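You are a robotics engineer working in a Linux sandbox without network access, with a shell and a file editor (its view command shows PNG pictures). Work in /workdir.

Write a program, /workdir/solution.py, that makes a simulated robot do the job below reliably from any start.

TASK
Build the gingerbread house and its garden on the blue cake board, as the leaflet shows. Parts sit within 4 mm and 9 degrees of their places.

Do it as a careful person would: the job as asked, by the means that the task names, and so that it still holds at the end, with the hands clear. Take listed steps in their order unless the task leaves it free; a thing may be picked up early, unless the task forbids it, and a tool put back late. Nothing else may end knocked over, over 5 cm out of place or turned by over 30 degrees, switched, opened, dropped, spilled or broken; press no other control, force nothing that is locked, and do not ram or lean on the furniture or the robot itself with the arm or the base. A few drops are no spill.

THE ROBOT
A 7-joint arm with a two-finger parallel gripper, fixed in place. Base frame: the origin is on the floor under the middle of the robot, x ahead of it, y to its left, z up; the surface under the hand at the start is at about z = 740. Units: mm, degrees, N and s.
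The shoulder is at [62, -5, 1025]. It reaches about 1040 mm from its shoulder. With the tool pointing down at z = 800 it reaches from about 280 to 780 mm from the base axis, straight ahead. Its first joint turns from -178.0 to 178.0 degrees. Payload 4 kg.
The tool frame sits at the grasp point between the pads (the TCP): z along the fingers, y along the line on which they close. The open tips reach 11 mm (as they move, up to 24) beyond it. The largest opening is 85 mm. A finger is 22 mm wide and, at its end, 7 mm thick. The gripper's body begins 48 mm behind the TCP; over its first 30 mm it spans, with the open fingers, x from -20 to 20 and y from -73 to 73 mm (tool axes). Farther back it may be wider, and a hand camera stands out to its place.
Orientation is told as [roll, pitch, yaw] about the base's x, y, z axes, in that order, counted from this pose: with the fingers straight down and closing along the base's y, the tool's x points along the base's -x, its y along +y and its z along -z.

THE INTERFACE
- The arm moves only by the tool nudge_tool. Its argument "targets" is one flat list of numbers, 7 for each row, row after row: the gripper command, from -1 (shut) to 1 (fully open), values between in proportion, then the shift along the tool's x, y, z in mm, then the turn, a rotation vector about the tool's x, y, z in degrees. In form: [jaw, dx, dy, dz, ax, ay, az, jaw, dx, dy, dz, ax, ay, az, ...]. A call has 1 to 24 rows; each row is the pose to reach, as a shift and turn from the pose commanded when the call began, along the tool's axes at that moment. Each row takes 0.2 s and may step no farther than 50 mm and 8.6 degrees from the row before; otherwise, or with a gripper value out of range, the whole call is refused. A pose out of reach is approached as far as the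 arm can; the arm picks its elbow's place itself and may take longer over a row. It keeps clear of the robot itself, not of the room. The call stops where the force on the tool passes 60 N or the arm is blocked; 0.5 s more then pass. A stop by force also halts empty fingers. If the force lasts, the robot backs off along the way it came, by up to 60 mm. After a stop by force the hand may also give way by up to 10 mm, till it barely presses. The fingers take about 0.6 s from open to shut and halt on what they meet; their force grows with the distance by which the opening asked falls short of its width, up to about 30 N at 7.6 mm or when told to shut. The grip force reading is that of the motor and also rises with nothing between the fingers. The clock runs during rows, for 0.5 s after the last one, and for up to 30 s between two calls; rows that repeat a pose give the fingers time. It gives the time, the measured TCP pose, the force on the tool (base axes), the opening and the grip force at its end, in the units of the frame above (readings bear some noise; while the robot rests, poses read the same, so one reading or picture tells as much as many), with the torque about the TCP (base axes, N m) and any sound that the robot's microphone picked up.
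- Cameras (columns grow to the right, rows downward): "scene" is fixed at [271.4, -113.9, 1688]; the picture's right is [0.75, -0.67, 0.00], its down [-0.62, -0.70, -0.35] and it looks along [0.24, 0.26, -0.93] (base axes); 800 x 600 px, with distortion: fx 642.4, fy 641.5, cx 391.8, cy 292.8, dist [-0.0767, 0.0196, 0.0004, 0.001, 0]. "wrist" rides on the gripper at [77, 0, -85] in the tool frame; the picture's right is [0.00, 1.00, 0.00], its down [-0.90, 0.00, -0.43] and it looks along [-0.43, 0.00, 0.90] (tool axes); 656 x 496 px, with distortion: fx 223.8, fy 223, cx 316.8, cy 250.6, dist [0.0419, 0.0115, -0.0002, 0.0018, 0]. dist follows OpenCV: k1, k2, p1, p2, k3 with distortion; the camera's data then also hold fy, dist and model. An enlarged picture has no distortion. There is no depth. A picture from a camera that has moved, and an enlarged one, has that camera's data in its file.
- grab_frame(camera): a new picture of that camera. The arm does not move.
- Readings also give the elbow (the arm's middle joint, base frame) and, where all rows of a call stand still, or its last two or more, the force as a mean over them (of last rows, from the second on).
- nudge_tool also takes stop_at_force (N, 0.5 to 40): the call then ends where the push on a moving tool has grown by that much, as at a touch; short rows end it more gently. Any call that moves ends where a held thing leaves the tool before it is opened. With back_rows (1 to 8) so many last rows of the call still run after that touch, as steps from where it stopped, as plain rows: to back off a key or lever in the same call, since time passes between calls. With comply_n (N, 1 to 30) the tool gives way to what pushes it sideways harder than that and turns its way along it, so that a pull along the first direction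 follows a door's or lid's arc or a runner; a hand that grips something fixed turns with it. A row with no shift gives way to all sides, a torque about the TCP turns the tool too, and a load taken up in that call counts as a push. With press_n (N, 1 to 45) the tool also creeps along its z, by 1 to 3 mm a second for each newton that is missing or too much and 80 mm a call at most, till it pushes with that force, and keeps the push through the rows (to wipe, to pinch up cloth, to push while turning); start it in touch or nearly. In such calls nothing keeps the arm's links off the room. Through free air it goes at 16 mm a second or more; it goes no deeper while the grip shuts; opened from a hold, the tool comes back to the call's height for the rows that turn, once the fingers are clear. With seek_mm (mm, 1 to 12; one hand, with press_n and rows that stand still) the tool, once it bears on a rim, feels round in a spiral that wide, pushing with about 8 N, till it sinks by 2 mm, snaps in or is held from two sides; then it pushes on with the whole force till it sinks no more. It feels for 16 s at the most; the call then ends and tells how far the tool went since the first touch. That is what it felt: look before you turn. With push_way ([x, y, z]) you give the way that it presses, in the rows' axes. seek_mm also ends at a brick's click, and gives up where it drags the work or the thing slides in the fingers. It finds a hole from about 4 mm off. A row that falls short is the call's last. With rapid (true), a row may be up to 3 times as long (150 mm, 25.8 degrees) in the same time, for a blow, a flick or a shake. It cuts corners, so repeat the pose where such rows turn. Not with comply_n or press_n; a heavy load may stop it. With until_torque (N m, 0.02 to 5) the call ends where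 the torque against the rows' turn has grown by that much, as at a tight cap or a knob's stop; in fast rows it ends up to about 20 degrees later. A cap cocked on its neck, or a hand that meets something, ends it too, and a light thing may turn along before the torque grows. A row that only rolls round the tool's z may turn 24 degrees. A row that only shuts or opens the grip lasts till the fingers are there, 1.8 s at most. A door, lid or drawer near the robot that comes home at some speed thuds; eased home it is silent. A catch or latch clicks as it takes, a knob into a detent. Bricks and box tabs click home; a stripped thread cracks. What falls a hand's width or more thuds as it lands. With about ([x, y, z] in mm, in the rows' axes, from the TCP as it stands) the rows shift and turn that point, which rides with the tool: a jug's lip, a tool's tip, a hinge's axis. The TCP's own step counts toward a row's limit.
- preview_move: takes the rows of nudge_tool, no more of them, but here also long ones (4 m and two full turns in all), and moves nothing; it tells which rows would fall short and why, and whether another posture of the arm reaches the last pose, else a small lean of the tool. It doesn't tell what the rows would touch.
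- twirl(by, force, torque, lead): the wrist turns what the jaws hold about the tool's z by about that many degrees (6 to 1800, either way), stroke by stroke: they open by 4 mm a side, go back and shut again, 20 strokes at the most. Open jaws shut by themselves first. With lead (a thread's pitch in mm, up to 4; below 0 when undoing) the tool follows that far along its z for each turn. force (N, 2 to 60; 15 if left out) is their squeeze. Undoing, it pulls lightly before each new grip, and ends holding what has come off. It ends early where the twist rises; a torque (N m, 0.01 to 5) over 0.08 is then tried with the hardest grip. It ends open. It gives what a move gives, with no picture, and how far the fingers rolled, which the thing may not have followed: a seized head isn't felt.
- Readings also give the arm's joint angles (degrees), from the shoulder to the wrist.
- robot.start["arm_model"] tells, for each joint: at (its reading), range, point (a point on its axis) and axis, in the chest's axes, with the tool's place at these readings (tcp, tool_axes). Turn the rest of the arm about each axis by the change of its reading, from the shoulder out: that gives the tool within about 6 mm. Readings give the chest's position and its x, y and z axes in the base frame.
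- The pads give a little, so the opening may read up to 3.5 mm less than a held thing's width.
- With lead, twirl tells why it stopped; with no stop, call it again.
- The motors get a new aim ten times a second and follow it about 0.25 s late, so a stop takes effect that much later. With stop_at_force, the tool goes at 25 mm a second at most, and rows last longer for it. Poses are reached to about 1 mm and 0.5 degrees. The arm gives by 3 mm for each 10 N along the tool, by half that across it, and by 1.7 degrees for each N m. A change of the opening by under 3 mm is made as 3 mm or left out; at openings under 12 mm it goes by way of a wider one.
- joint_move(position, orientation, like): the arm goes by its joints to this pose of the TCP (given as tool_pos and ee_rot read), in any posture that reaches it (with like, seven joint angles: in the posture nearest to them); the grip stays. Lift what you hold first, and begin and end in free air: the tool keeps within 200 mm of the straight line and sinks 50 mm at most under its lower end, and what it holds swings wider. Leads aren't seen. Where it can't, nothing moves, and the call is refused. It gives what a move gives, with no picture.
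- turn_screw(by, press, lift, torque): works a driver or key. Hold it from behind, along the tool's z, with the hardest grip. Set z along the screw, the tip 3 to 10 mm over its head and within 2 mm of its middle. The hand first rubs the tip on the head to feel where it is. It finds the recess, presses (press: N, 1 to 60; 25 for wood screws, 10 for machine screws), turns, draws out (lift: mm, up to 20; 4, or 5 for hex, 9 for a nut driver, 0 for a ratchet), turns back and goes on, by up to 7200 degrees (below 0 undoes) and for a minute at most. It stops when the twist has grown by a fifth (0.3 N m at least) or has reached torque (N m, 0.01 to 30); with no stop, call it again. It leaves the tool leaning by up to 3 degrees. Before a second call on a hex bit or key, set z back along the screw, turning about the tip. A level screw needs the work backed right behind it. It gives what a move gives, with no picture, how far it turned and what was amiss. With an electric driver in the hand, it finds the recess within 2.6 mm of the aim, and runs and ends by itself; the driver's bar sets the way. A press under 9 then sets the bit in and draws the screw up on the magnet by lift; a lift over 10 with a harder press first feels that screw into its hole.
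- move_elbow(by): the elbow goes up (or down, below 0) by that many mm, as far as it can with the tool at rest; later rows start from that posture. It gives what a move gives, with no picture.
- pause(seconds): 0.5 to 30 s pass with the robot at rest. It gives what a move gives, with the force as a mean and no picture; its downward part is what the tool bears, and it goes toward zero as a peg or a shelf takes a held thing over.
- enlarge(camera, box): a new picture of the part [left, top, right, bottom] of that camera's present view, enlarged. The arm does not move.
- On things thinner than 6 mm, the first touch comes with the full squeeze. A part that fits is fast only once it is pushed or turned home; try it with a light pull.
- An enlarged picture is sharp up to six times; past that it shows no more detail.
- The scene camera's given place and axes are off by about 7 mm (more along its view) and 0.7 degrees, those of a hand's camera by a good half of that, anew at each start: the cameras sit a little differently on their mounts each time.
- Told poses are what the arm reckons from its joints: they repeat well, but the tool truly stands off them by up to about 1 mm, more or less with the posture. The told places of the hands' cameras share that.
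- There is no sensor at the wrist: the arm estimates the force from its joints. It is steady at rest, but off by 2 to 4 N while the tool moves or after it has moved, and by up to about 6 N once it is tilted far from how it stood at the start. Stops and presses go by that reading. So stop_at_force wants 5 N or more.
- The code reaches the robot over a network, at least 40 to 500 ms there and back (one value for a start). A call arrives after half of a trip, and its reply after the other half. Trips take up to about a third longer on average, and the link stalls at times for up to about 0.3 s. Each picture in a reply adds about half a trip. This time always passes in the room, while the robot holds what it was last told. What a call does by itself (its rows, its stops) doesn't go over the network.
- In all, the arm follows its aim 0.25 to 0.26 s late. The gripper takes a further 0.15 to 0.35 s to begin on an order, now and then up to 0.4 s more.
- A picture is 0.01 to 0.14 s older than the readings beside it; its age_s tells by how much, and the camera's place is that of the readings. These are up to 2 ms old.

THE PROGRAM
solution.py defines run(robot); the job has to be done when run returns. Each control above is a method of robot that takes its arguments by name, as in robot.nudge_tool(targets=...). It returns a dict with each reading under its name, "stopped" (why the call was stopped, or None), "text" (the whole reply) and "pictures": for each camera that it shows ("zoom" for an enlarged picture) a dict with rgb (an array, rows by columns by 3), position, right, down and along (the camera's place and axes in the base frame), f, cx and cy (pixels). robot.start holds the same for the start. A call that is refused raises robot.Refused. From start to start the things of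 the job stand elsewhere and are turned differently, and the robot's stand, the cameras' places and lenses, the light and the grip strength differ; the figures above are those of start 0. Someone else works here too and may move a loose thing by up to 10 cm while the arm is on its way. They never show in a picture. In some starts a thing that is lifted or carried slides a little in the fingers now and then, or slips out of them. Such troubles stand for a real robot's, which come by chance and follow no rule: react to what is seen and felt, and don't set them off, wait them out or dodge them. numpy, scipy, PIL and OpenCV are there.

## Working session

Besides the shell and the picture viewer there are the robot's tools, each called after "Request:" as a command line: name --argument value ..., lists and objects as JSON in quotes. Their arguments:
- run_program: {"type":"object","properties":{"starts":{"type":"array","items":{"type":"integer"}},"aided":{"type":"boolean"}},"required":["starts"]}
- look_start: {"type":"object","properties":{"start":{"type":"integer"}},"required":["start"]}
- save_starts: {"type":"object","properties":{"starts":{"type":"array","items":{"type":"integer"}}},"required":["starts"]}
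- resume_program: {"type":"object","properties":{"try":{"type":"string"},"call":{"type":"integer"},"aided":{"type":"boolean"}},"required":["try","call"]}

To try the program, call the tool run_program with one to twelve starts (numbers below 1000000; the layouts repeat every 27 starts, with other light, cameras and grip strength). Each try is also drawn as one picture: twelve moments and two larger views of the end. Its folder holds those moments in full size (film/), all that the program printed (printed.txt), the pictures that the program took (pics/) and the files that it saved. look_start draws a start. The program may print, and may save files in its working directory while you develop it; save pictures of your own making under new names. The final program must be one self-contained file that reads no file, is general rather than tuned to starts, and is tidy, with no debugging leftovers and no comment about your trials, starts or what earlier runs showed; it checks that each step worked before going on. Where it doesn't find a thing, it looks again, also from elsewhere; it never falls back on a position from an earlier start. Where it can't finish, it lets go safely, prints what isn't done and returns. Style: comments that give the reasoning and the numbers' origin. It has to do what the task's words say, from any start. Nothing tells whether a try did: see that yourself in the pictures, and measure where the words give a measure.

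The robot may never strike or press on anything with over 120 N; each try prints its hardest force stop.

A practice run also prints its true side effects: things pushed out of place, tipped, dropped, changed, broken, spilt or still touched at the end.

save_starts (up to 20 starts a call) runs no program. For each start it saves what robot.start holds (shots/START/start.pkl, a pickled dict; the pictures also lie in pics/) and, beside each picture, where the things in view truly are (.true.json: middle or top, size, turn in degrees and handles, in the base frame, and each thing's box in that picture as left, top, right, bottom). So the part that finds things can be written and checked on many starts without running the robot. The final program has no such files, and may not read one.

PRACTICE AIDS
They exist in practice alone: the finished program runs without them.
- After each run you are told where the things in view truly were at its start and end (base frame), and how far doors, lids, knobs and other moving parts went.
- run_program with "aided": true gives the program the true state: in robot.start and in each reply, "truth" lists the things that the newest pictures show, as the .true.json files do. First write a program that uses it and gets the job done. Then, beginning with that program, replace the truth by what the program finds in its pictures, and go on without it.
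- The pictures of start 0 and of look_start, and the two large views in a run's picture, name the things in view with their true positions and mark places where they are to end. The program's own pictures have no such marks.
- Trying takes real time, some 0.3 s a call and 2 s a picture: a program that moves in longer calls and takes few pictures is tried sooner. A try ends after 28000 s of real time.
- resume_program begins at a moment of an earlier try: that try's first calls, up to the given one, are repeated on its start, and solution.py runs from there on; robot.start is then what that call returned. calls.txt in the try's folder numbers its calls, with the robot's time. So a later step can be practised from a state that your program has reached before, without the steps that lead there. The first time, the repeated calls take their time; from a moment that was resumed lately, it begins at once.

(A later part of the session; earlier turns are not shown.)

```bash
cd /workdir && cat dev/holdtest.py dev/dumpholds.py; cat src/e_parts.py
```

```text
import sys,glob,pickle,time,itertools; sys.path.insert(0,'/workdir')
from replay import load
import numpy as np, cv2
m=load(); m._state['dir']='/tmp'
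from types import SimpleNamespace as NS
def sequences(pat='*'):
    for f in sorted(glob.glob(f'/workdir/holds/{pat}.pkl')):
        R=pickle.load(open(f,'rb'))
        for k,g in itertools.groupby(R,key=lambda r:r['take']): yield list(g)
def setup(r):
    arm=NS(camera=r['camera'],opening=r['opening']); b=m.Bench(arm)
    for t in b.things: t.T=r['things'][t.name]
    b.held=next(p for p in b.parts if p.name==r['name'])
    T,w,piv=r['grip']; b.grip=m.Grip(T,w,m.BALL if w>10 else m.ROD,0,piv[:3,3],11); b.gripped=b.in_hand=r['gripped']
    return b,m.Finder(b)
def view(r,b):
    v=m.View(dict(rgb=r['rgb'],f=r['f'],cx=r['c'][0],cy=r['c'][1]),r['T'],r['cast']); v.screens=b.screens(v.T@m.inv(r['camera'])); return v
def upright(r): return m.angle((r['T']@m.inv(r['camera'])@r['after'])[:3,2],m.Z)<20
def crop(r,H,size=150,mm=16):
    P=r['T']@m.inv(r['camera'])@H; v=m.View(dict(rgb=r['rgb'],f=r['f'],cx=r['c'][0],cy=r['c'][1]),r['T'])
    e=m.apply(P,-m.STICK*m.Z); c=v.project(e); s=size/(2*mm*v.scale(e))
    M=np.array([[s,0,size/2-s*c[0]],[0,s,size/2-s*c[1]]]); im=cv2.warpAffine((255*(r['rgb'][...,::-1]/255)**.7).astype(np.uint8),M,(size,size),flags=cv2.INTER_CUBIC)
    a=np.arange(10)*np.pi/5
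    for uv in v.project(m.apply(P,np.c_[2*np.cos(a),2*np.sin(a),np.full(10,-m.STICK)])):
        q=M@np.r_[uv,1]; cv2.circle(im,(int(q[0]*8),int(q[1]*8)),5,(255,0,255),-1,cv2.LINE_AA,3)
    return im
if __name__=='__main__':
    tiles=[]
    for seq in sequences(sys.argv[1]):
        if not upright(seq[0]): continue
        b,F=setup(seq[0]); s=''; t0=time.time(); ends=[]
        seq=[r for r in seq if upright(r)][:3]
        for r in seq:
            if r['pushed']: break
            b.board.T=r['things']['board']; ok=F.check_hold(view(r,b))
            W=(r['T']@m.inv(r['camera']))[:3,:3]
            e=lambda H:(W@(m.apply(H,-m.STICK*m.Z)-m.apply(r['gripped'],-m.STICK*m.Z)))[:2]
            s+=' | old %s new %s%s'%(np.round(e(r['after']),1),np.round(e(b.in_hand),1),'' if ok else ' UNSEEN')
        im=crop(seq[0],b.in_hand); cv2.putText(im,seq[0]['run'][9:]+seq[0]['name'][0]+str(seq[0]['take']),(2,12),0,.45,(0,255,255),1); tiles.append(im)
        print(seq[0]['run'][9:],seq[0]['name'][0],seq[0]['take'],'w%.1f'%b.grip.width,s,'%.1fs'%(time.time()-t0),flush=True)
    while len(tiles)%10: tiles.append(tiles[0]*0)
    cv2.imwrite(sys.argv[2],np.vstack([np.hstack(tiles[i:i+10]) for i in range(0,len(tiles),10)]))
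"""replay a run with its own program and keep what each look at a held part had to go by"""
import sys,os,pickle,importlib.util,numpy as np
sys.path.insert(0,'/workdir')
import replay as R
d=sys.argv[1].rstrip('/')
sp=importlib.util.spec_from_file_location('sol',d+'/solution.py'); m=importlib.util.module_from_spec(sp); sp.loader.exec_module(m)
out=[]; old=m.Finder.check_hold; n=[0,None]
def hook(self,view,pushed=False):
    b=self.bench; p=b.held
    if n[1] is not b.grip or n[2] is not p: n[:]=[n[0]+1,b.grip,p]
    r=dict(run=d[5:],take=n[0],name=p.name,pushed=pushed,rgb=view.rgb,f=view.f,c=view.centre,T=view.T.copy(),cast=view.cast,opening=self.arm.opening,camera=self.arm.camera,
           gripped=b.gripped.copy(),before=b.in_hand.copy(),grip=(b.grip.T,b.grip.width,b.grip.pivot),things={t.name:(None if t.T is None else t.T.copy()) for t in b.things},
           truth=[t for t in m._truth() if m._is(p,t)])
    ok=old(self,view,pushed); r['after']=b.in_hand.copy()
    if p.kind.round: out.append(r)
    return ok
n.append(None); m.Finder.check_hold=hook
put=m.Builder.take
def take(self,part,grip):
    if part.name=='figure': raise R.End('enough')
    return put(self,part,grip)
m.Builder.take=take
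R.replay(d,show=False,m=m)
pickle.dump(out,open('/workdir/holds/'+d[5:]+'.pkl','wb')); print(d,len(out))
from d_arm import *  # DEV

# ------------------------------------------------------------------ the parts and the ways to hold them

# What the pads close on. steps tells by how much the opening asked falls short of the width,
# one try after the other; where the width between the pads is less sure, the tries begin
# earlier and go on longer. play is how far the part may turn in the fingers about the tool's
# x, y and z, and firm is the squeeze (N) that is enough.
Contact = collections.namedtuple("Contact", "steps play firm", defaults=[1.7])
FACES = Contact((0.75, 0.85, 0.95), (0.3, 0.4, 0.3))
ENDS = Contact(np.arange(-0.5, 2.7, 0.25), (1, 4, 1))
BLOCK = Contact(np.arange(0.9, 2.2, 0.2), (0.5, 3, 0.5))
KNOB = Contact(BLOCK.steps, (1, 3, 3), 2.2)          # it tapers upward, and a roof is heavy
BALL = Contact((2.0, 2.5, 3.0, 3.5), (3, 4, 3))      # boiled sugar takes a firmer grip
ROD = Contact((0.75, 1.25, 2.0), (1, 3, 1))


class Grip:
    """The tool's pose in a part's frame, the width between the pads, and how much to avoid it."""

    def __init__(self, T, width, contact, cost, touch, spare):
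        self.T, self.width, self.contact, self.cost = T, width, contact, cost
        self.wide = min(85, round(width + spare))     # the opening on the way in and out
        self.pivot = shifted(np.eye(4), touch)        # the middle of the contact, in the tool frame
        self.blind = 0.0                              # a further cost where the part has to be aimed


def grips(point, closing, width, contact, tilts, bites, offsets=(0,), cost=0.0, way=-Z, spare=11):
    """Grips on a point, closing along an axis. The tool comes along way, tilted about that
    axis; its tips reach bite past the point, with the pads shifted sideways by offset."""
    found = []
    for y, tilt in itertools.product((closing, -closing), tilts):
        z = np.cos(np.radians(tilt)) * way + np.sin(np.radians(tilt)) * np.cross(y, way)
        axes = np.c_[np.cross(y, z), y, z]
        for bite, offset in itertools.product(bites, offsets):
            T, touch = np.eye(4), np.array([-offset, 0, tip(width) - bite])
            T[:3, :3], T[:3, 3] = axes, point - axes @ touch
            extra = (min(abs(tilt), 70) / 60) ** 2 + 0.3 * (bites[0] - bite) + 0.1 * abs(offset)
            found.append(Grip(T, width, contact, cost + extra, touch, spare))
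    return found


def level_axes(step):
    return [pose(z=yaw)[:3, 0] for yaw in range(0, 180, step)]


def either_way(*tilts):
    return sorted({*tilts, *(-t for t in tilts)})


class Kind:
    """What like parts share.

    stances are the ways it can rest on a level surface (poses over that surface), flips the
    turns that leave it looking the same, and stages the heights over its place at which it
    is looked at on the way down.
    """

    def __init__(self, solid, ways_to_hold, stances, stages, turn=180):
        self.solid, self.grips, self.stances, self.stages = solid, ways_to_hold, stances, stages
        self.colour = solid.shapes[0].colour
        self.flips = np.array([pose(z=yaw) for yaw in range(0, 360, turn)])
        self.round, self.flat = turn < 90, solid.high[1] < THICK

    def plain(self, T):
        """The same pose, but for a round part turned about its stick till its y is level."""
        return T @ pose(z=np.degrees(np.arctan2(T[2, 1], T[2, 0]))) if self.round else T

    def tipped(self, T):
        """A pose, and the four that come of tipping the part by 6 degrees on its foot."""
        foot = pose(self.solid.low[2] * Z)
        lift = self.solid.high * np.sin(np.radians(6)) * (not self.round)
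        tips = [pose(lift[0] * Z, y=turn) for turn in (-6, 6)] + [pose(lift[1] * Z, x=turn) for turn in (-6, 6)]
        return [T] + [T @ foot @ tip @ inv(foot) for tip in tips]

    def error(self, T, goal):
        """The distance and the turn from a pose to a goal, whichever way round the part is.
        It is judged by its middle and its foot; a lollipop, which leans by up to 6 degrees in
        its socket, by its stick's lower half."""
        marks = [-0.75 * STICK * Z] if self.round else [self.solid.middle, 0 * Z]
        distance = np.linalg.norm(apply(T, marks) - apply(goal, marks), axis=1).max()
        if self.round:
            return distance, angle(T[:3, 2], goal[:3, 2])
        return distance, min(apart(T, goal @ flip)[1] for flip in self.flips)


def plate_kind(solid, height, bites, across=None, stages=(28, 15)):
    """A plate is held by its faces at this height. Where that can't be done, it is held by
    its ends: across gives the height and the width there. The last stage clears the rails
    (9.5 mm high) or the parts between which it goes down."""
    held = grips(height * Z, Y, THICK, FACES, either_way(0, 15, 30, 45, 55, 65), bites)
    if across:
        # Lying, it is only 7 mm high: slanted pads take it with their lower corners.
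        ends = (across[0] * Z, X, across[1], ENDS)
        held += grips(*ends, either_way(0, 12, 24), [7, 5], cost=2.5)
        held += grips(*ends, either_way(35, 45, 55), [3, 2], [-8, 8], cost=2.5)
        held += grips(*ends, either_way(90), [1.8], cost=2.5)
    return Kind(solid, held, [np.eye(4), pose((0, 0, THICK / 2), x=90)], stages)


@lru_cache(maxsize=None)
def lollipop_grips():
    """The head can be held from any side but the stick's; in a tight spot, with the pads off
    its middle and only 3 mm to spare on each side. The stick serves to fetch it out of a corner."""
    held = [g for axis in level_axes(15) for g in grips(0 * Z, axis, 22, BALL, [0], [8])]
    for lean, around, roll in itertools.product((20, 35, 45, 55, 80, 100, 120), range(0, 360, 30), range(0, 180, 15)):
        _, closing, back = (pose(y=lean, z=around) @ pose(z=roll))[:3, :3].T
        # The pads meet either the band round the head or the ball beside it. More than 18 degrees
        # off the band's plane, its edge may skid on them till the ball takes over, with that much less squeeze.
        width = 2 * max(10.1, 11 * np.hypot(*closing[:2]) + 2.6 * abs(closing[2]))
        skid = (width - 20.2) * (abs(closing[2]) > np.sin(np.radians(18)))
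        head, cost = (0 * Z, closing, width, BALL, [0]), (min(lean, 50) / 60) ** 2 + 3 * skid
        held += grips(*head, [8, 5], cost=cost, way=-back)
        held += grips(*head, [5], [0, -6, 6], cost + 2, -back, spare=6)
    # To be aimed at its socket, the stick's end must not be behind a finger or the head as the
    # camera sees it. Nor must the stick be seen side on, which hides its lean toward the camera.
    ends = apply(inv([grip.T for grip in held]), [(x, y, -STICK) for x in (-2, 2) for y in (-2, 2)])
    hidden = fingers(22).hides(ends.reshape(-1, 3), np.array(CAMERA, float), -1).reshape(len(held), -1)
    for grip, share in zip(held, hidden.mean(1)):
        sight = angle(apply(grip.T, CAMERA), Z)
        grip.blind = 8 * share + ((26 - sight).clip(0) / 8) ** 2 + ((sight - 48).clip(0) / 10) ** 2
    for along, around in itertools.product((25, 35, 45), range(0, 360, 30)):
        back, closing, _ = pose(z=around)[:3, :3].T
        for grip in grips(-along * Z, closing, 4, ROD, either_way(0, 12, 25, 40), [4, 2.5], cost=6, way=-back):
            grip.blind = np.inf
            held.append(grip)
    return held


def lollipop_kind(colour):
    # Lying, it rests on its head and on the end of its stick.
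    stances = [pose((0, 0, 11), y=90 - np.degrees(np.arcsin(9 / STICK)))]
    return Kind(lollipop(colour), lollipop_grips(), stances, [34, 21], turn=15)


def chimney_kind():
    ways = (BLOCK, either_way(0, 20, 35, 45, 55, 70, 90, 110, 125, 135, 160, 180), [8, 5], [0, -5, 5])
    held = grips(23 * Z, Y, 22, *ways) + grips(23 * Z, X, 32, *ways, cost=0.5)
    stances = [np.eye(4), pose((0, 0, 11), x=90), pose((0, 0, 16), y=90), pose((0, 0, 36.5), x=180)]
    return Kind(CHIMNEY, held, stances, [28, 15])


def roof_kind():
    ways = (KNOB, either_way(0, 15, 30), [7.5, 5.5, 3.5])
    return Kind(ROOF, [g for axis in level_axes(30) for g in grips(17 * Z, axis, 17.7, *ways)], [np.eye(4)], [26, 13])


# A side piece has only 1.4 mm to spare at each gable, and a corner that caught on one would
# lever it over. Turned by 28 degrees it has 3.8 mm. It is turned back once it is 10 mm down
# between them, where a touch only nudges them apart.
SIDELONG = [[pose(83 * Z, z=turn), pose(52 * Z, z=turn), pose(52 * Z), pose(49 * Z)] for turn in (-28, 28)]


def corner_first(half):
    """The ways into a slot with a block (7.4 mm high) at each end, for a plate with a foot of
    this half length. There is only 1.4 mm to spare, and a corner that lands on a block swings
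    farther onto it. So one corner goes down first, well inside, and is slid up to its block,
    which leaves all the room to the other one."""
    ways = []
    for end in (-1, 1):
        corner = pose(end * half * X)
        tipped = corner @ pose(y=end * np.degrees(np.arcsin(6.5 / (2 * half)))) @ inv(corner)
        way = [shifted(tipped, (end * x, 0, z)) for x, z in ((-3, 12), (-3, 3.5), (1.2, 3.5))]
        way.append(pose((end * 1.2, 0, 2)))
        # A repeated pose keeps the lagging arm from cutting a corner.
        ways.append(np.repeat(way, 2, 0))
    return ways


class Thing:
    """A solid with its pose, once found, and the thing that it rests on and moves with."""

    def __init__(self, name, solid):
        self.name, self.solid, self.T, self.base = name, solid, None, None

    def under(self, points, margin=0.0):
        """Which points a slab lies under, if it were wider by a margin on all sides."""
        return np.all(np.abs(apply(inv(self.T), points)[:, :2]) < self.solid.high[:2] + margin, 1)


class Part(Thing):
    """goal is its place on the board, and entries are the ways into that place, if it isn't
    straight down. It comes packed at rest on its holder. guides are the parts that it has to
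    fit, follows tells along which of the board's axes, and last is where it was before it was missed."""

    def __init__(self, name, kind, goal, holder, rest, entries=()):
        super().__init__(name, kind.solid)
        self.kind, self.goal, self.holder, self.rest, self.entries = kind, goal, holder, rest, entries
        self.guides, self.follows, self.last = [], None, None


def kit(slotted, flat):
    """The parts in the leaflet's order."""
    window, door = (plate_kind(solid, 89, [12, 9]) for solid in (WINDOW, DOOR))
    side, roof = plate_kind(SIDE, 52, [11, 8], (31, 69), [98, 85]), roof_kind()
    forked = plate_kind(FORKED, 53, [11, 8], (28.2, 48.6))
    # The pads must stay above the forked half's prongs, which reach 66 mm.
    pointed = plate_kind(POINTED, 75, [6.5, 4], (28.2, 48.6), [80, 41])
    figure, fence = plate_kind(FIGURE, 54, [11, 8], (40.7, 50)), plate_kind(FENCE, 22, [8, 6], (19, 64))
    # A roof lies on the slopes with its lower edge 1.2 mm short of the gables' hooks.
    eave = pose((GABLE[5][0], 0, GABLE[5][1]), y=PITCH) @ pose((-34.6 - 1.2, 0, 0))
    # The chimney's notch sits where the roofs' upper faces would meet.
    ridge = GABLE[6][1] + THICK / np.cos(np.radians(PITCH)) - 12.3
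    head = pose((0, 0, STICK))
    parts = [
        Part("window gable", window, BACK, slotted, SLOTS[5], corner_first(50)),
        Part("door gable", door, FRONT, slotted, SLOTS[6], corner_first(50)),
        Part("left side piece", side, WALLS[0], slotted, SLOTS[0], SIDELONG),
        Part("right side piece", side, WALLS[1], slotted, SLOTS[1], SIDELONG),
        Part("left roof", roof, HOUSE @ pose(z=180) @ eave, flat, ROOF_RESTS[0]),
        Part("right roof", roof, HOUSE @ eave, flat, ROOF_RESTS[1]),
        Part("chimney", chimney_kind(), HOUSE @ pose((0, 0, ridge)), flat, pose((135, 0, 0), z=90)),
        Part("forked tree half", forked, TREE, slotted, SLOTS[3], corner_first(29)),
        Part("pointed tree half", pointed, TREE @ pose(z=90), slotted, SLOTS[4]),
        Part("red lollipop", lollipop_kind("red"), SOCKETS[0] @ head, flat, STICK_RESTS[0] @ head),
        Part("yellow lollipop", lollipop_kind("yellow"), SOCKETS[1] @ head, flat, STICK_RESTS[1] @ head),
        Part("figure", figure, FIGURE_SLOT, slotted, SLOTS[2], corner_first(19)),
        Part("left fence", fence, FENCE_SLOTS[0], flat, FENCE_RESTS[0], corner_first(32)),
        Part("right fence", fence, FENCE_SLOTS[1], flat, FENCE_RESTS[1], corner_first(32)),
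    ]
    gables, sides, tops, tree = parts[:2], parts[2:4], parts[4:7], parts[7:9]
    for group, guides, follows in ((sides, gables, Y), (tops, gables, X), (tree[1:], tree[:1], X + Y)):
        for part in group:
            part.guides, part.follows = guides, follows
    return parts
```

```bash
cd /workdir && cat src/d_arm.py src/f_bench.py
```

```text
from c_vision import *  # DEV

# ------------------------------------------------------------------ the arm

DOWN = pose(y=180)     # the tool's axes when its told orientation is zero


class Setback(Exception):
    """A step didn't go as planned; the job can go on after another look."""


class Chain:
    """The arm's kinematics, from the model that the robot gives at the start."""

    def __init__(self, start):
        model = start["arm_model"]
        chest = np.eye(4)
        chest[:3, :3], chest[:3, 3] = np.transpose(start["chest axes"]), start["chest position"]
        self.at = np.radians(model["at"])
        # Some room is kept to each limit, as the robot picks its elbow's place itself.
        self.low, self.high = (np.radians(model["range"]) + np.radians([8, -8])).T
        self.axes, self.points = unit(np.array(model["axis"]) @ chest[:3, :3].T), apply(chest, model["point"])
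        self.tool = np.eye(4)
        self.tool[:3, :3] = Rotation.from_matrix(chest[:3, :3] @ np.transpose(model["tool_axes"])).as_matrix()
        self.tool[:3, 3] = apply(chest, model["tcp"])
        self.shoulder = np.r_[self.points[0, :2], self.points[1, 2]]
        self.crossers = np.array([np.cross(np.eye(3), axis) for axis in self.axes])

    def forward(self, q):
        """For rows of joint angles: the tool's poses, and each joint's axis and a point on it."""
        R, t = np.tile(np.eye(3), (len(q), 1, 1)), np.zeros((len(q), 3))
        axes, points = np.empty((2, len(q), 7, 3))
        for j, K in enumerate(self.crossers):
            axes[:, j], points[:, j] = R @ self.axes[j], R @ self.points[j] + t
            turn = (q[:, j] - self.at[j])[:, None, None]
            R = R @ (np.eye(3) + np.sin(turn) * K + (1 - np.cos(turn)) * (K @ K))
            t = points[:, j] - R @ self.points[j]
        T = np.tile(np.eye(4), (len(q), 1, 1))
        T[:, :3, :3], T[:, :3, 3] = R @ self.tool[:3, :3], R @ self.tool[:3, 3] + t
        return T, axes, points

    def stretch(self, T):
        """How far beyond its range each pose takes the wrist: within 728 mm of the
        shoulder (the straight arm has 735) and 250 mm clear of the robot's axis."""
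        wrist = T[..., :3, 3] - WRIST_LENGTH * T[..., :3, 2]
        return np.maximum(np.linalg.norm(wrist - self.shoulder, axis=-1) - 728,
                          250 - np.linalg.norm(wrist[..., :2], axis=-1))

    def drawn_in(self, T):
        """The poses, moved level toward the robot as far as it takes to reach them easily."""
        wrist = T[..., :3, 3] - WRIST_LENGTH * T[..., :3, 2] - self.shoulder
        most = np.sqrt((715 ** 2 - wrist[..., 2:] ** 2).clip(0))
        out = wrist * [1, 1, 0]
        return shifted(T, -unit(out) * (np.linalg.norm(out, axis=-1, keepdims=True) - most).clip(0))

    def solve(self, T, roll=150, slack=0):
        """Joint angles with the elbow up for each pose, and whether they reach it with
        the last joint within roll degrees of its middle and the wrist within slack of its range."""
        T = np.reshape(T, (-1, 4, 4))
        wrist = T[:, :3, 3] - WRIST_LENGTH * T[:, :3, 2] - self.shoulder
        q = np.tile(np.radians([0, 35, 0, 75, 0, 70, 0]), (len(T), 1))
        q[:, 0] = np.arctan2(wrist[:, 1], wrist[:, 0])
        for k in range(30):
            F, axes, points = self.forward(q)
            if k == 0:
                D = np.swapaxes(F[:, :3, :3], 1, 2) @ T[:, :3, :3]
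                q[:, 6] = -np.arctan2(D[:, 1, 0] - D[:, 0, 1], D[:, 0, 0] + D[:, 1, 1])
                continue
            # 300 mm of shift weigh as much as a radian of turn.
            turn = Rotation.from_matrix(T[:, :3, :3] @ np.swapaxes(F[:, :3, :3], 1, 2)).as_rotvec()
            error = np.c_[(T[:, :3, 3] - F[:, :3, 3]) / 300, turn][..., None]
            J = np.concatenate([np.cross(axes, F[:, None, :3, 3] - points) / 300, axes], 2)
            drift = np.zeros((len(T), 7, 1))
            drift[:, 2, 0] = -0.3 * q[:, 2] * (k < 22)
            Jt = np.swapaxes(J, 1, 2)
            step = (drift + J @ np.linalg.solve(Jt @ J + 1e-3 * np.eye(6), error - Jt @ drift))[..., 0]
            q += step * np.minimum(1, 0.4 / np.abs(step).max(1, keepdims=True).clip(1e-9))
            q[:, :6] = q[:, :6].clip(self.low[:6], self.high[:6])
            q[:, 6] = (q[:, 6] + np.pi) % (2 * np.pi) - np.pi
        reached = np.linalg.norm(error[..., 0], axis=1) * 300 < 1 + slack
        return q, reached & (np.abs(q[:, 6]) < np.radians(roll)) & (self.stretch(T) < slack)


class Arm:
    """The robot's controls, and what it last told of itself."""

    def __init__(self, robot):
        self.robot, self.chain = robot, Chain(robot.start)
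        self.note(robot.start)
        self.asked = min(85.0, self.opening)
        self.lens = robot.start["pictures"]["wrist"]
        self.told_camera = inv(self.T) @ camera_pose(self.lens)
        self.mount, self.cast = np.eye(4), np.zeros(2)
        self.balks = 0            # how often the arm itself couldn't follow a path
        self.cramped = False      # it is still in the posture in which it couldn't

    @property
    def camera(self):
        """The hand camera's true pose in the tool frame."""
        return self.told_camera @ self.mount

    def note(self, reply, aim=None):
        """Keep the readings, and the commanded pose from which the next rows will count.

        The tool ends about 0.3 mm and 0.15 degrees off that pose, at random. Chasing this
        error only makes the arm hunt, so within three times as much the reading corrects
        the aim by a small share only. After a stop, the reading is all there is to go by.
        """
        roll, pitch, yaw = reply["ee_rot"]
        self.T = pose(reply["tool_pos"], roll, pitch, yaw) @ DOWN
        self.q = np.radians(reply["joint angles"])
        self.opening, self.squeeze = reply["opening"], reply["grasp_force"]
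        self.stopped = reply.get("stopped")
        self.aim = self.T
        if aim is not None and not self.stopped:
            usual, kept = np.repeat([0.9, 0.45], 3), np.repeat([0.8, 0.93], 3)
            self.aim = self.T @ twist(untwist(inv(self.T) @ aim).clip(-usual, usual) * kept)
        log("   arm", reply, None if aim is None else untwist(inv(aim) @ self.T))  # DEV

    def call(self, control, **arguments):
        try:
            return getattr(self.robot, control)(**arguments)
        except self.robot.Refused as refusal:
            raise Setback(f"{control} was refused: {refusal}") from refusal

    def send(self, poses, **options):
        rows = [[2 * self.asked / 85 - 1, *untwist(inv(self.aim) @ T)] for T in poses]
        self.note(self.call("nudge_tool", targets=np.ravel(rows).tolist(), **options), poses[-1])

    def follow(self, path, stride=40, **options):
        """Go through the poses in straight lines, at most stride mm and 7.5 degrees a row."""
        poses = [self.aim]
        for B in path:
            A = poses[-1]
            distance, turn = apart(A, B)
            rows = int(max(distance / stride, turn / 7.5)) + 1
            poses += [between(A, B, (k + 1) / rows) for k in range(rows)]
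        # The first and last steps are halved, so as not to jolt what is held.
        poses[0] = between(poses[0], poses[1], 0.5)
        poses[-1:] = [between(poses[-2], poses[-1], 0.7), poses[-1], poses[-1]]
        for batch in np.array_split(poses, -(-len(poses) // 24)):
            self.send(batch, **options)
            if self.stopped and "blocked" not in self.stopped:
                raise Setback(f"the arm was stopped: {self.stopped}")
            distance, turn = apart(self.T, batch[-1])
            if self.stopped or distance > 8 or turn > 1.5:
                self.balks, self.cramped = self.balks + 1, True
                raise Setback(f"the arm fell short of its aim: {self.stopped or 'no reason given'}")

    def raise_elbow(self):
        """Over many moves the elbow drifts to one side, which uses up the joints' range."""
        if abs(np.degrees(self.q[2])) > 30:
            with contextlib.suppress(Setback):
                self.note(self.call("move_elbow", by=200), self.aim)

    def unwind(self, T):
        """If the arm is cramped or wound far from its plain posture, go to T by the joints to end
        in that posture. For free air only. If that is refused, the arm works as it is."""
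        plain = self.chain.solve([self.T, T])[0]
        if self.cramped or np.degrees(np.abs(self.q - plain[0])[:6].max()) > 45:
            self.cramped = False
            angles = Rotation.from_matrix((T @ DOWN)[:3, :3]).as_euler("xyz", degrees=True)
            with contextlib.suppress(Setback):
                self.note(self.call("joint_move", position=T[:3, 3].tolist(), orientation=angles.tolist(),
                                    like=np.degrees(plain[1]).tolist()))

    def jaw(self, opening):
        self.asked = float(np.clip(opening, 0, 85))
        self.send([self.aim])

    def pinch(self, width, shortfalls, firm):
        """Close on a thing of this width with 2 to 5 N; False if it isn't what was expected.

        The pads' give keeps the squeeze that low while the opening asked lies 0.7 to 1 mm under
        the width. Beyond that come 20 N, which snap gingerbread, so the ask goes down in small
        steps. Changes of under 3 mm aren't made as asked, so each try starts from the open hand.
        """
        wide = self.asked
        for short in shortfalls:
            self.jaw(width - short)
            log("pinch", width, short, self.opening, self.squeeze)  # DEV
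            if self.squeeze > (1.2 if short == shortfalls[-1] else firm):
                return abs(self.opening - width) < 2
            self.jaw(wide)
        return False

    def look(self, points, margin):
        """An enlarged hand picture of the part of the view that holds these points."""
        lens = self.lens
        p = apply(inv(self.T @ self.camera), points)
        p = p[:, :2] / p[:, 2:].clip(20)
        p *= 1 + lens["dist"][0] * np.sum(p ** 2, 1, keepdims=True).clip(0, 3)
        uv = p * lens["f"] + (lens["cx"], lens["cy"])
        size = np.array(lens["rgb"].shape[1::-1])
        low, high = (uv.min(0) - margin).clip(0, size), (uv.max(0) + margin).clip(0, size)
        half = size / 2 * np.clip(((high - low) / size).max(), 1 / 5, 1)
        middle = ((low + high) / 2).clip(half, size - half)
        box = np.r_[middle - half, middle + half].round().astype(int)
        picture = self.call("enlarge", camera="wrist", box=box.tolist())["pictures"]["zoom"]
        view = View(picture, camera_pose(picture) @ self.mount, self.cast)
        record(view, picture, self)  # DEV
        return view
from e_parts import *  # DEV

# ------------------------------------------------------------------ the bench and getting about on it

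CLUTTER = 800.0    # the cloths and boxes around the work reach about 60 mm above the table
MARGIN = 12.0      # kept to everything on the way from place to place
CLOSE = (3.3, 7.5)  # mm and degrees: the task's 4 and 9, less what a measurement may be off by


class Relief:
    """The height of whatever is within MARGIN of each spot around the robot."""

    CELL, REACH = 4.0, 1200.0

    def __init__(self, things):
        heights = np.full((int(2 * self.REACH / self.CELL),) * 2, CLUTTER, np.float32)
        for solid, T in things:
            points = apply(T, solid.skin(3 if solid.radius < 200 else 10)[0])
            np.maximum.at(heights, self.cells(points), points[:, 2])
        size = 2 * int(MARGIN / self.CELL) + 1
        self.heights = cv2.dilate(heights, cv2.getStructuringElement(cv2.MORPH_ELLIPSE, (size, size)))

    def cells(self, points):
        k = ((points[..., :2] + self.REACH) / self.CELL).astype(int).clip(0, int(2 * self.REACH / self.CELL) - 1)
        return k[..., 0], k[..., 1]

    def lift(self, poses, points):
        """How far each pose has to go up for its points to clear everything."""
        p = apply(poses, points)
        return (self.heights[self.cells(p)] + MARGIN - p[..., 2]).max(-1)


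def room(points, things):
    """How near each set of points comes to the table or the things, up to 5 mm."""
    gaps = [solid.distance(apply(inv(T), points), 5).min(-1) for solid, T in things]
    return np.min([points[..., 2].min(-1) - TABLE_TOP, *gaps], 0).clip(max=5)


def arch(needs):
    """The lowest heights, one for each need, that meet them all without a dip between."""
    heights = np.array(needs, float)
    for i, j in itertools.combinations(range(len(needs)), 2):
        heights[i:j + 1] = np.maximum(heights[i:j + 1], np.linspace(needs[i], needs[j], j - i + 1))
    return heights


class Bench:
    """Where everything is, and the ways for the hand between it."""

    def __init__(self, arm):
        self.arm = arm
        self.board, self.leaflet = Thing("board", BOARD), Thing("leaflet", LEAFLET)
        self.slotted, self.flat = Thing("slotted holder", SLOTTED), Thing("flat holder", FLAT)
        self.parts = kit(self.slotted, self.flat)
        self.slabs = [self.board, self.slotted, self.flat]
        self.things = [*self.slabs, self.leaflet, *self.parts]
        # The part in the fingers, the grip on it, and its pose in the tool frame: as it
        # was gripped and as it was last seen.
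        self.held, self.grip, self.gripped, self.in_hand = None, None, None, None
        self.glimpses = []        # the pictures of it since it last shifted there

    def slip(self, H):
        """How far a pose in the tool frame is from the held part's, across the camera's line of sight."""
        return np.linalg.norm(np.cross((H - self.in_hand)[:3, 3], unit((H - self.arm.camera)[:3, 3])))

    def around(self, *leaving):
        """The (solid, pose) pairs of the things that have been found, without these."""
        return [(t.solid, t.T) for t in self.things if t.T is not None and t not in (self.held, *leaving)]

    def screens(self, T):
        """What of the hand and its load would stand before the camera with the tool at T."""
        hand = [(fingers(round(max(self.arm.opening, 1))), T)]
        return hand + [(self.held.solid, T @ self.in_hand)] if self.held else hand

    def look(self, points, margin=10):
        view = self.arm.look(points, margin)
        view.screens = self.screens(view.T @ inv(self.arm.camera))
        return view

    def move(self, thing, T):
        """Note a thing's new pose, and take along what rests on it."""
        for part in self.parts:
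            if part.base is thing and part.T is not None:
                part.T = T @ inv(thing.T) @ part.T
        thing.T = T

    def in_place(self, part):
        if part is self.held or part.T is None:
            return False
        return np.all(np.less(part.kind.error(part.T, self.board.T @ part.goal), CLOSE))

    def ground(self, points):
        """These points, let down on the table or on the slab that is under them."""
        points = np.c_[points[:, :2], np.full(len(points), TABLE_TOP)]
        for slab in self.slabs:
            points[slab.under(points), 2] = slab.T[2, 3]
        return points

    def relief(self):
        return Relief(self.around())

    def moving_points(self, opening=None):
        """The surface of the hand and of what it holds, in the tool frame."""
        points = hand_points(round(self.arm.asked if opening is None else opening))
        return np.r_[points, apply(self.in_hand, self.held.solid.skin(5)[0])] if self.held else points

    def route(self, A, joints, B):
        """Poses that lead up from A, over everything and down to B, or None.

        The tool turns as the joints would take it from their angles at A, which keeps the
        last joint within its range. The way bows toward the robot where that saves a climb,
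        and is drawn in where the climb takes it out of reach.
        """
        chain, points, relief = self.arm.chain, self.moving_points(), self.relief()
        q = np.r_[[joints], chain.solve(B)[0]]
        steps = int(max(np.linalg.norm(B[:2, 3] - A[:2, 3]) / 17, np.degrees(np.abs(q[1] - q[0]).max()) / 3.5)) + 1
        share = np.linspace(0, 1, 2 * (steps // 2) + 3)[:, None]
        level = chain.forward(q[0] + share * (q[1] - q[0]))[0]
        level[0], level[-1] = A, B
        line = A[:3, 3] + share * (B[:3, 3] - A[:3, 3])
        ways = []
        for bow in (0, 50, 100):
            poses = level.copy()
            poses[:, :3, 3] = line - unit(line * [1, 1, 0]) * bow * np.sin(np.pi * share)
            for _ in range(2):
                poses[1:-1] = chain.drawn_in(poses[1:-1])
                poses[:, 2, 3] = line[:, 2]
                poses[:, 2, 3] = arch(line[:, 2] + relief.lift(poses, points).clip(0))
            ways.append((poses[:, 2, 3].max() + bow / 2, poses[::2]))
        for _, poses in sorted(ways, key=lambda way: way[0]):
            # A repeated pose keeps the lagging arm from cutting a corner.
            rise = [poses[0]] * 2 if poses[0, 2, 3] > A[2, 3] + 1 else []
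            fall = [poses[-1]] * 2 if poses[-1, 2, 3] > B[2, 3] + 1 else []
            path = [*rise, *poses[1:-1], *fall, B]
            if chain.solve(path, roll=180, slack=5)[1].all():
                return path
        return None

    def way_to(self, T):
        """A route from here to T, if need be by way of a high pose near the robot."""
        arm = self.arm
        path = self.route(arm.T, arm.q, T)
        if path is None:
            bearing = np.degrees(np.arctan2(*(arm.T + T)[1::-1, 3]))
            via = pose(z=bearing) @ pose((450, 0, TABLE_TOP + 300), z=180) @ DOWN
            legs = self.route(arm.T, arm.q, via), self.route(via, arm.chain.solve(via)[0][0], T)
            path = [*legs[0], *legs[1]] if all(legs) else None
        return path

    def travel(self, T):
        path = self.way_to(T)
        if path is None:
            raise Setback("there is no clear way there")
        self.arm.follow(path, 45)
        self.arm.raise_elbow()

    def viewpoints(self, target, distance):
        """Clear, reachable tool poses that have the target this far from the camera, in the
        part of the picture that the fingers leave free."""
        poses = []
        for yaw, pitch, aside, up in itertools.product(range(0, 360, 20), (-20, 0, 20), (-25, 0, 25), (10, 25)):
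            T = pose(z=yaw) @ DOWN @ pose(y=pitch)
            C = T @ self.arm.camera
            poses.append(shifted(T, target - apply(C @ pose(x=up, y=aside), distance * Z)))
        poses = np.array(poses)
        poses = poses[(self.relief().lift(poses, self.moving_points()) < 0) & (self.arm.chain.stretch(poses) < -15)]
        q, reached = self.arm.chain.solve(poses) if len(poses) else (np.zeros((0, 7)), [])
        return poses[reached], q[reached]

    def tour(self, points, count, leaving=(), earlier=(), turning=False, face=None):
        """Look at these points from so many sides, each one well apart from those before.
        With turning, the tool's headings are well apart too. face is the normal of a
        plate, which tells little when seen edge on, and is best seen from outside the house."""
        centre = (points.min(0) + points.max(0)) / 2
        distance = max(165.0, 1.3 * np.linalg.norm(points - centre, axis=1).max())
        options = [self.viewpoints(centre, distance + more) for more in (0, 70)]
        poses, q = (np.concatenate(c) for c in zip(*options))
        cameras = poses @ self.arm.camera
        ways = cameras[:, :3, 3] - centre
        own = np.linalg.norm(ways, axis=1) / 100 + ((angle(ways, Z) - 27) / 15) ** 2
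        # The arm follows badly with its elbow nearly shut or its wrist nearly straight. Once it
        # has balked, some chance comes into the choice, so that the same pose isn't tried again.
        elbow, wrist = np.degrees(np.abs(q[:, [3, 5]])).T
        own += ((elbow - 120).clip(0) / 8) ** 2 + ((25 - wrist).clip(0) / 12) ** 2
        own += min(self.arm.balks, 3) * np.random.default_rng(self.arm.balks).random(len(own))
        if face is not None:
            outward = (centre - (self.board.T @ HOUSE)[:3, 3]) @ face
            own += ((0.6 - np.abs(unit(ways) @ face)).clip(0) / 0.15) ** 2
            own += 2 * (ways @ face * outward < 0) * (abs(outward) < 50)
        probes = points[np.random.default_rng(0).permutation(len(points))[:40]]
        others, views = self.around(*leaving), []
        for _ in range(count):
            cost = own + 0.5 * np.abs(q - self.arm.q).max(1)
            for view in [*earlier, *views]:
                cost += ((45 - angle(ways, view.eye - centre)).clip(0) / 15) ** 2
                cost += turning * ((75 - angle(cameras[:, :3, 0], view.T[:3, 0])).clip(0) / 15) ** 2
            best = np.argsort(cost)[:25]
            for i in best:
                view = View(self.arm.lens, cameras[i], screens=self.screens(poses[i]))
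                cost[i] += 8 * (1 - view.sees(probes, others).mean())
            for i in best[np.argsort(cost[best])][:8]:
                if self.way_to(poses[i]):
                    self.travel(poses[i])
                    views.append(self.look(points))
                    break
        if not views:
            raise Setback("there is no place to look from")
        return views
```

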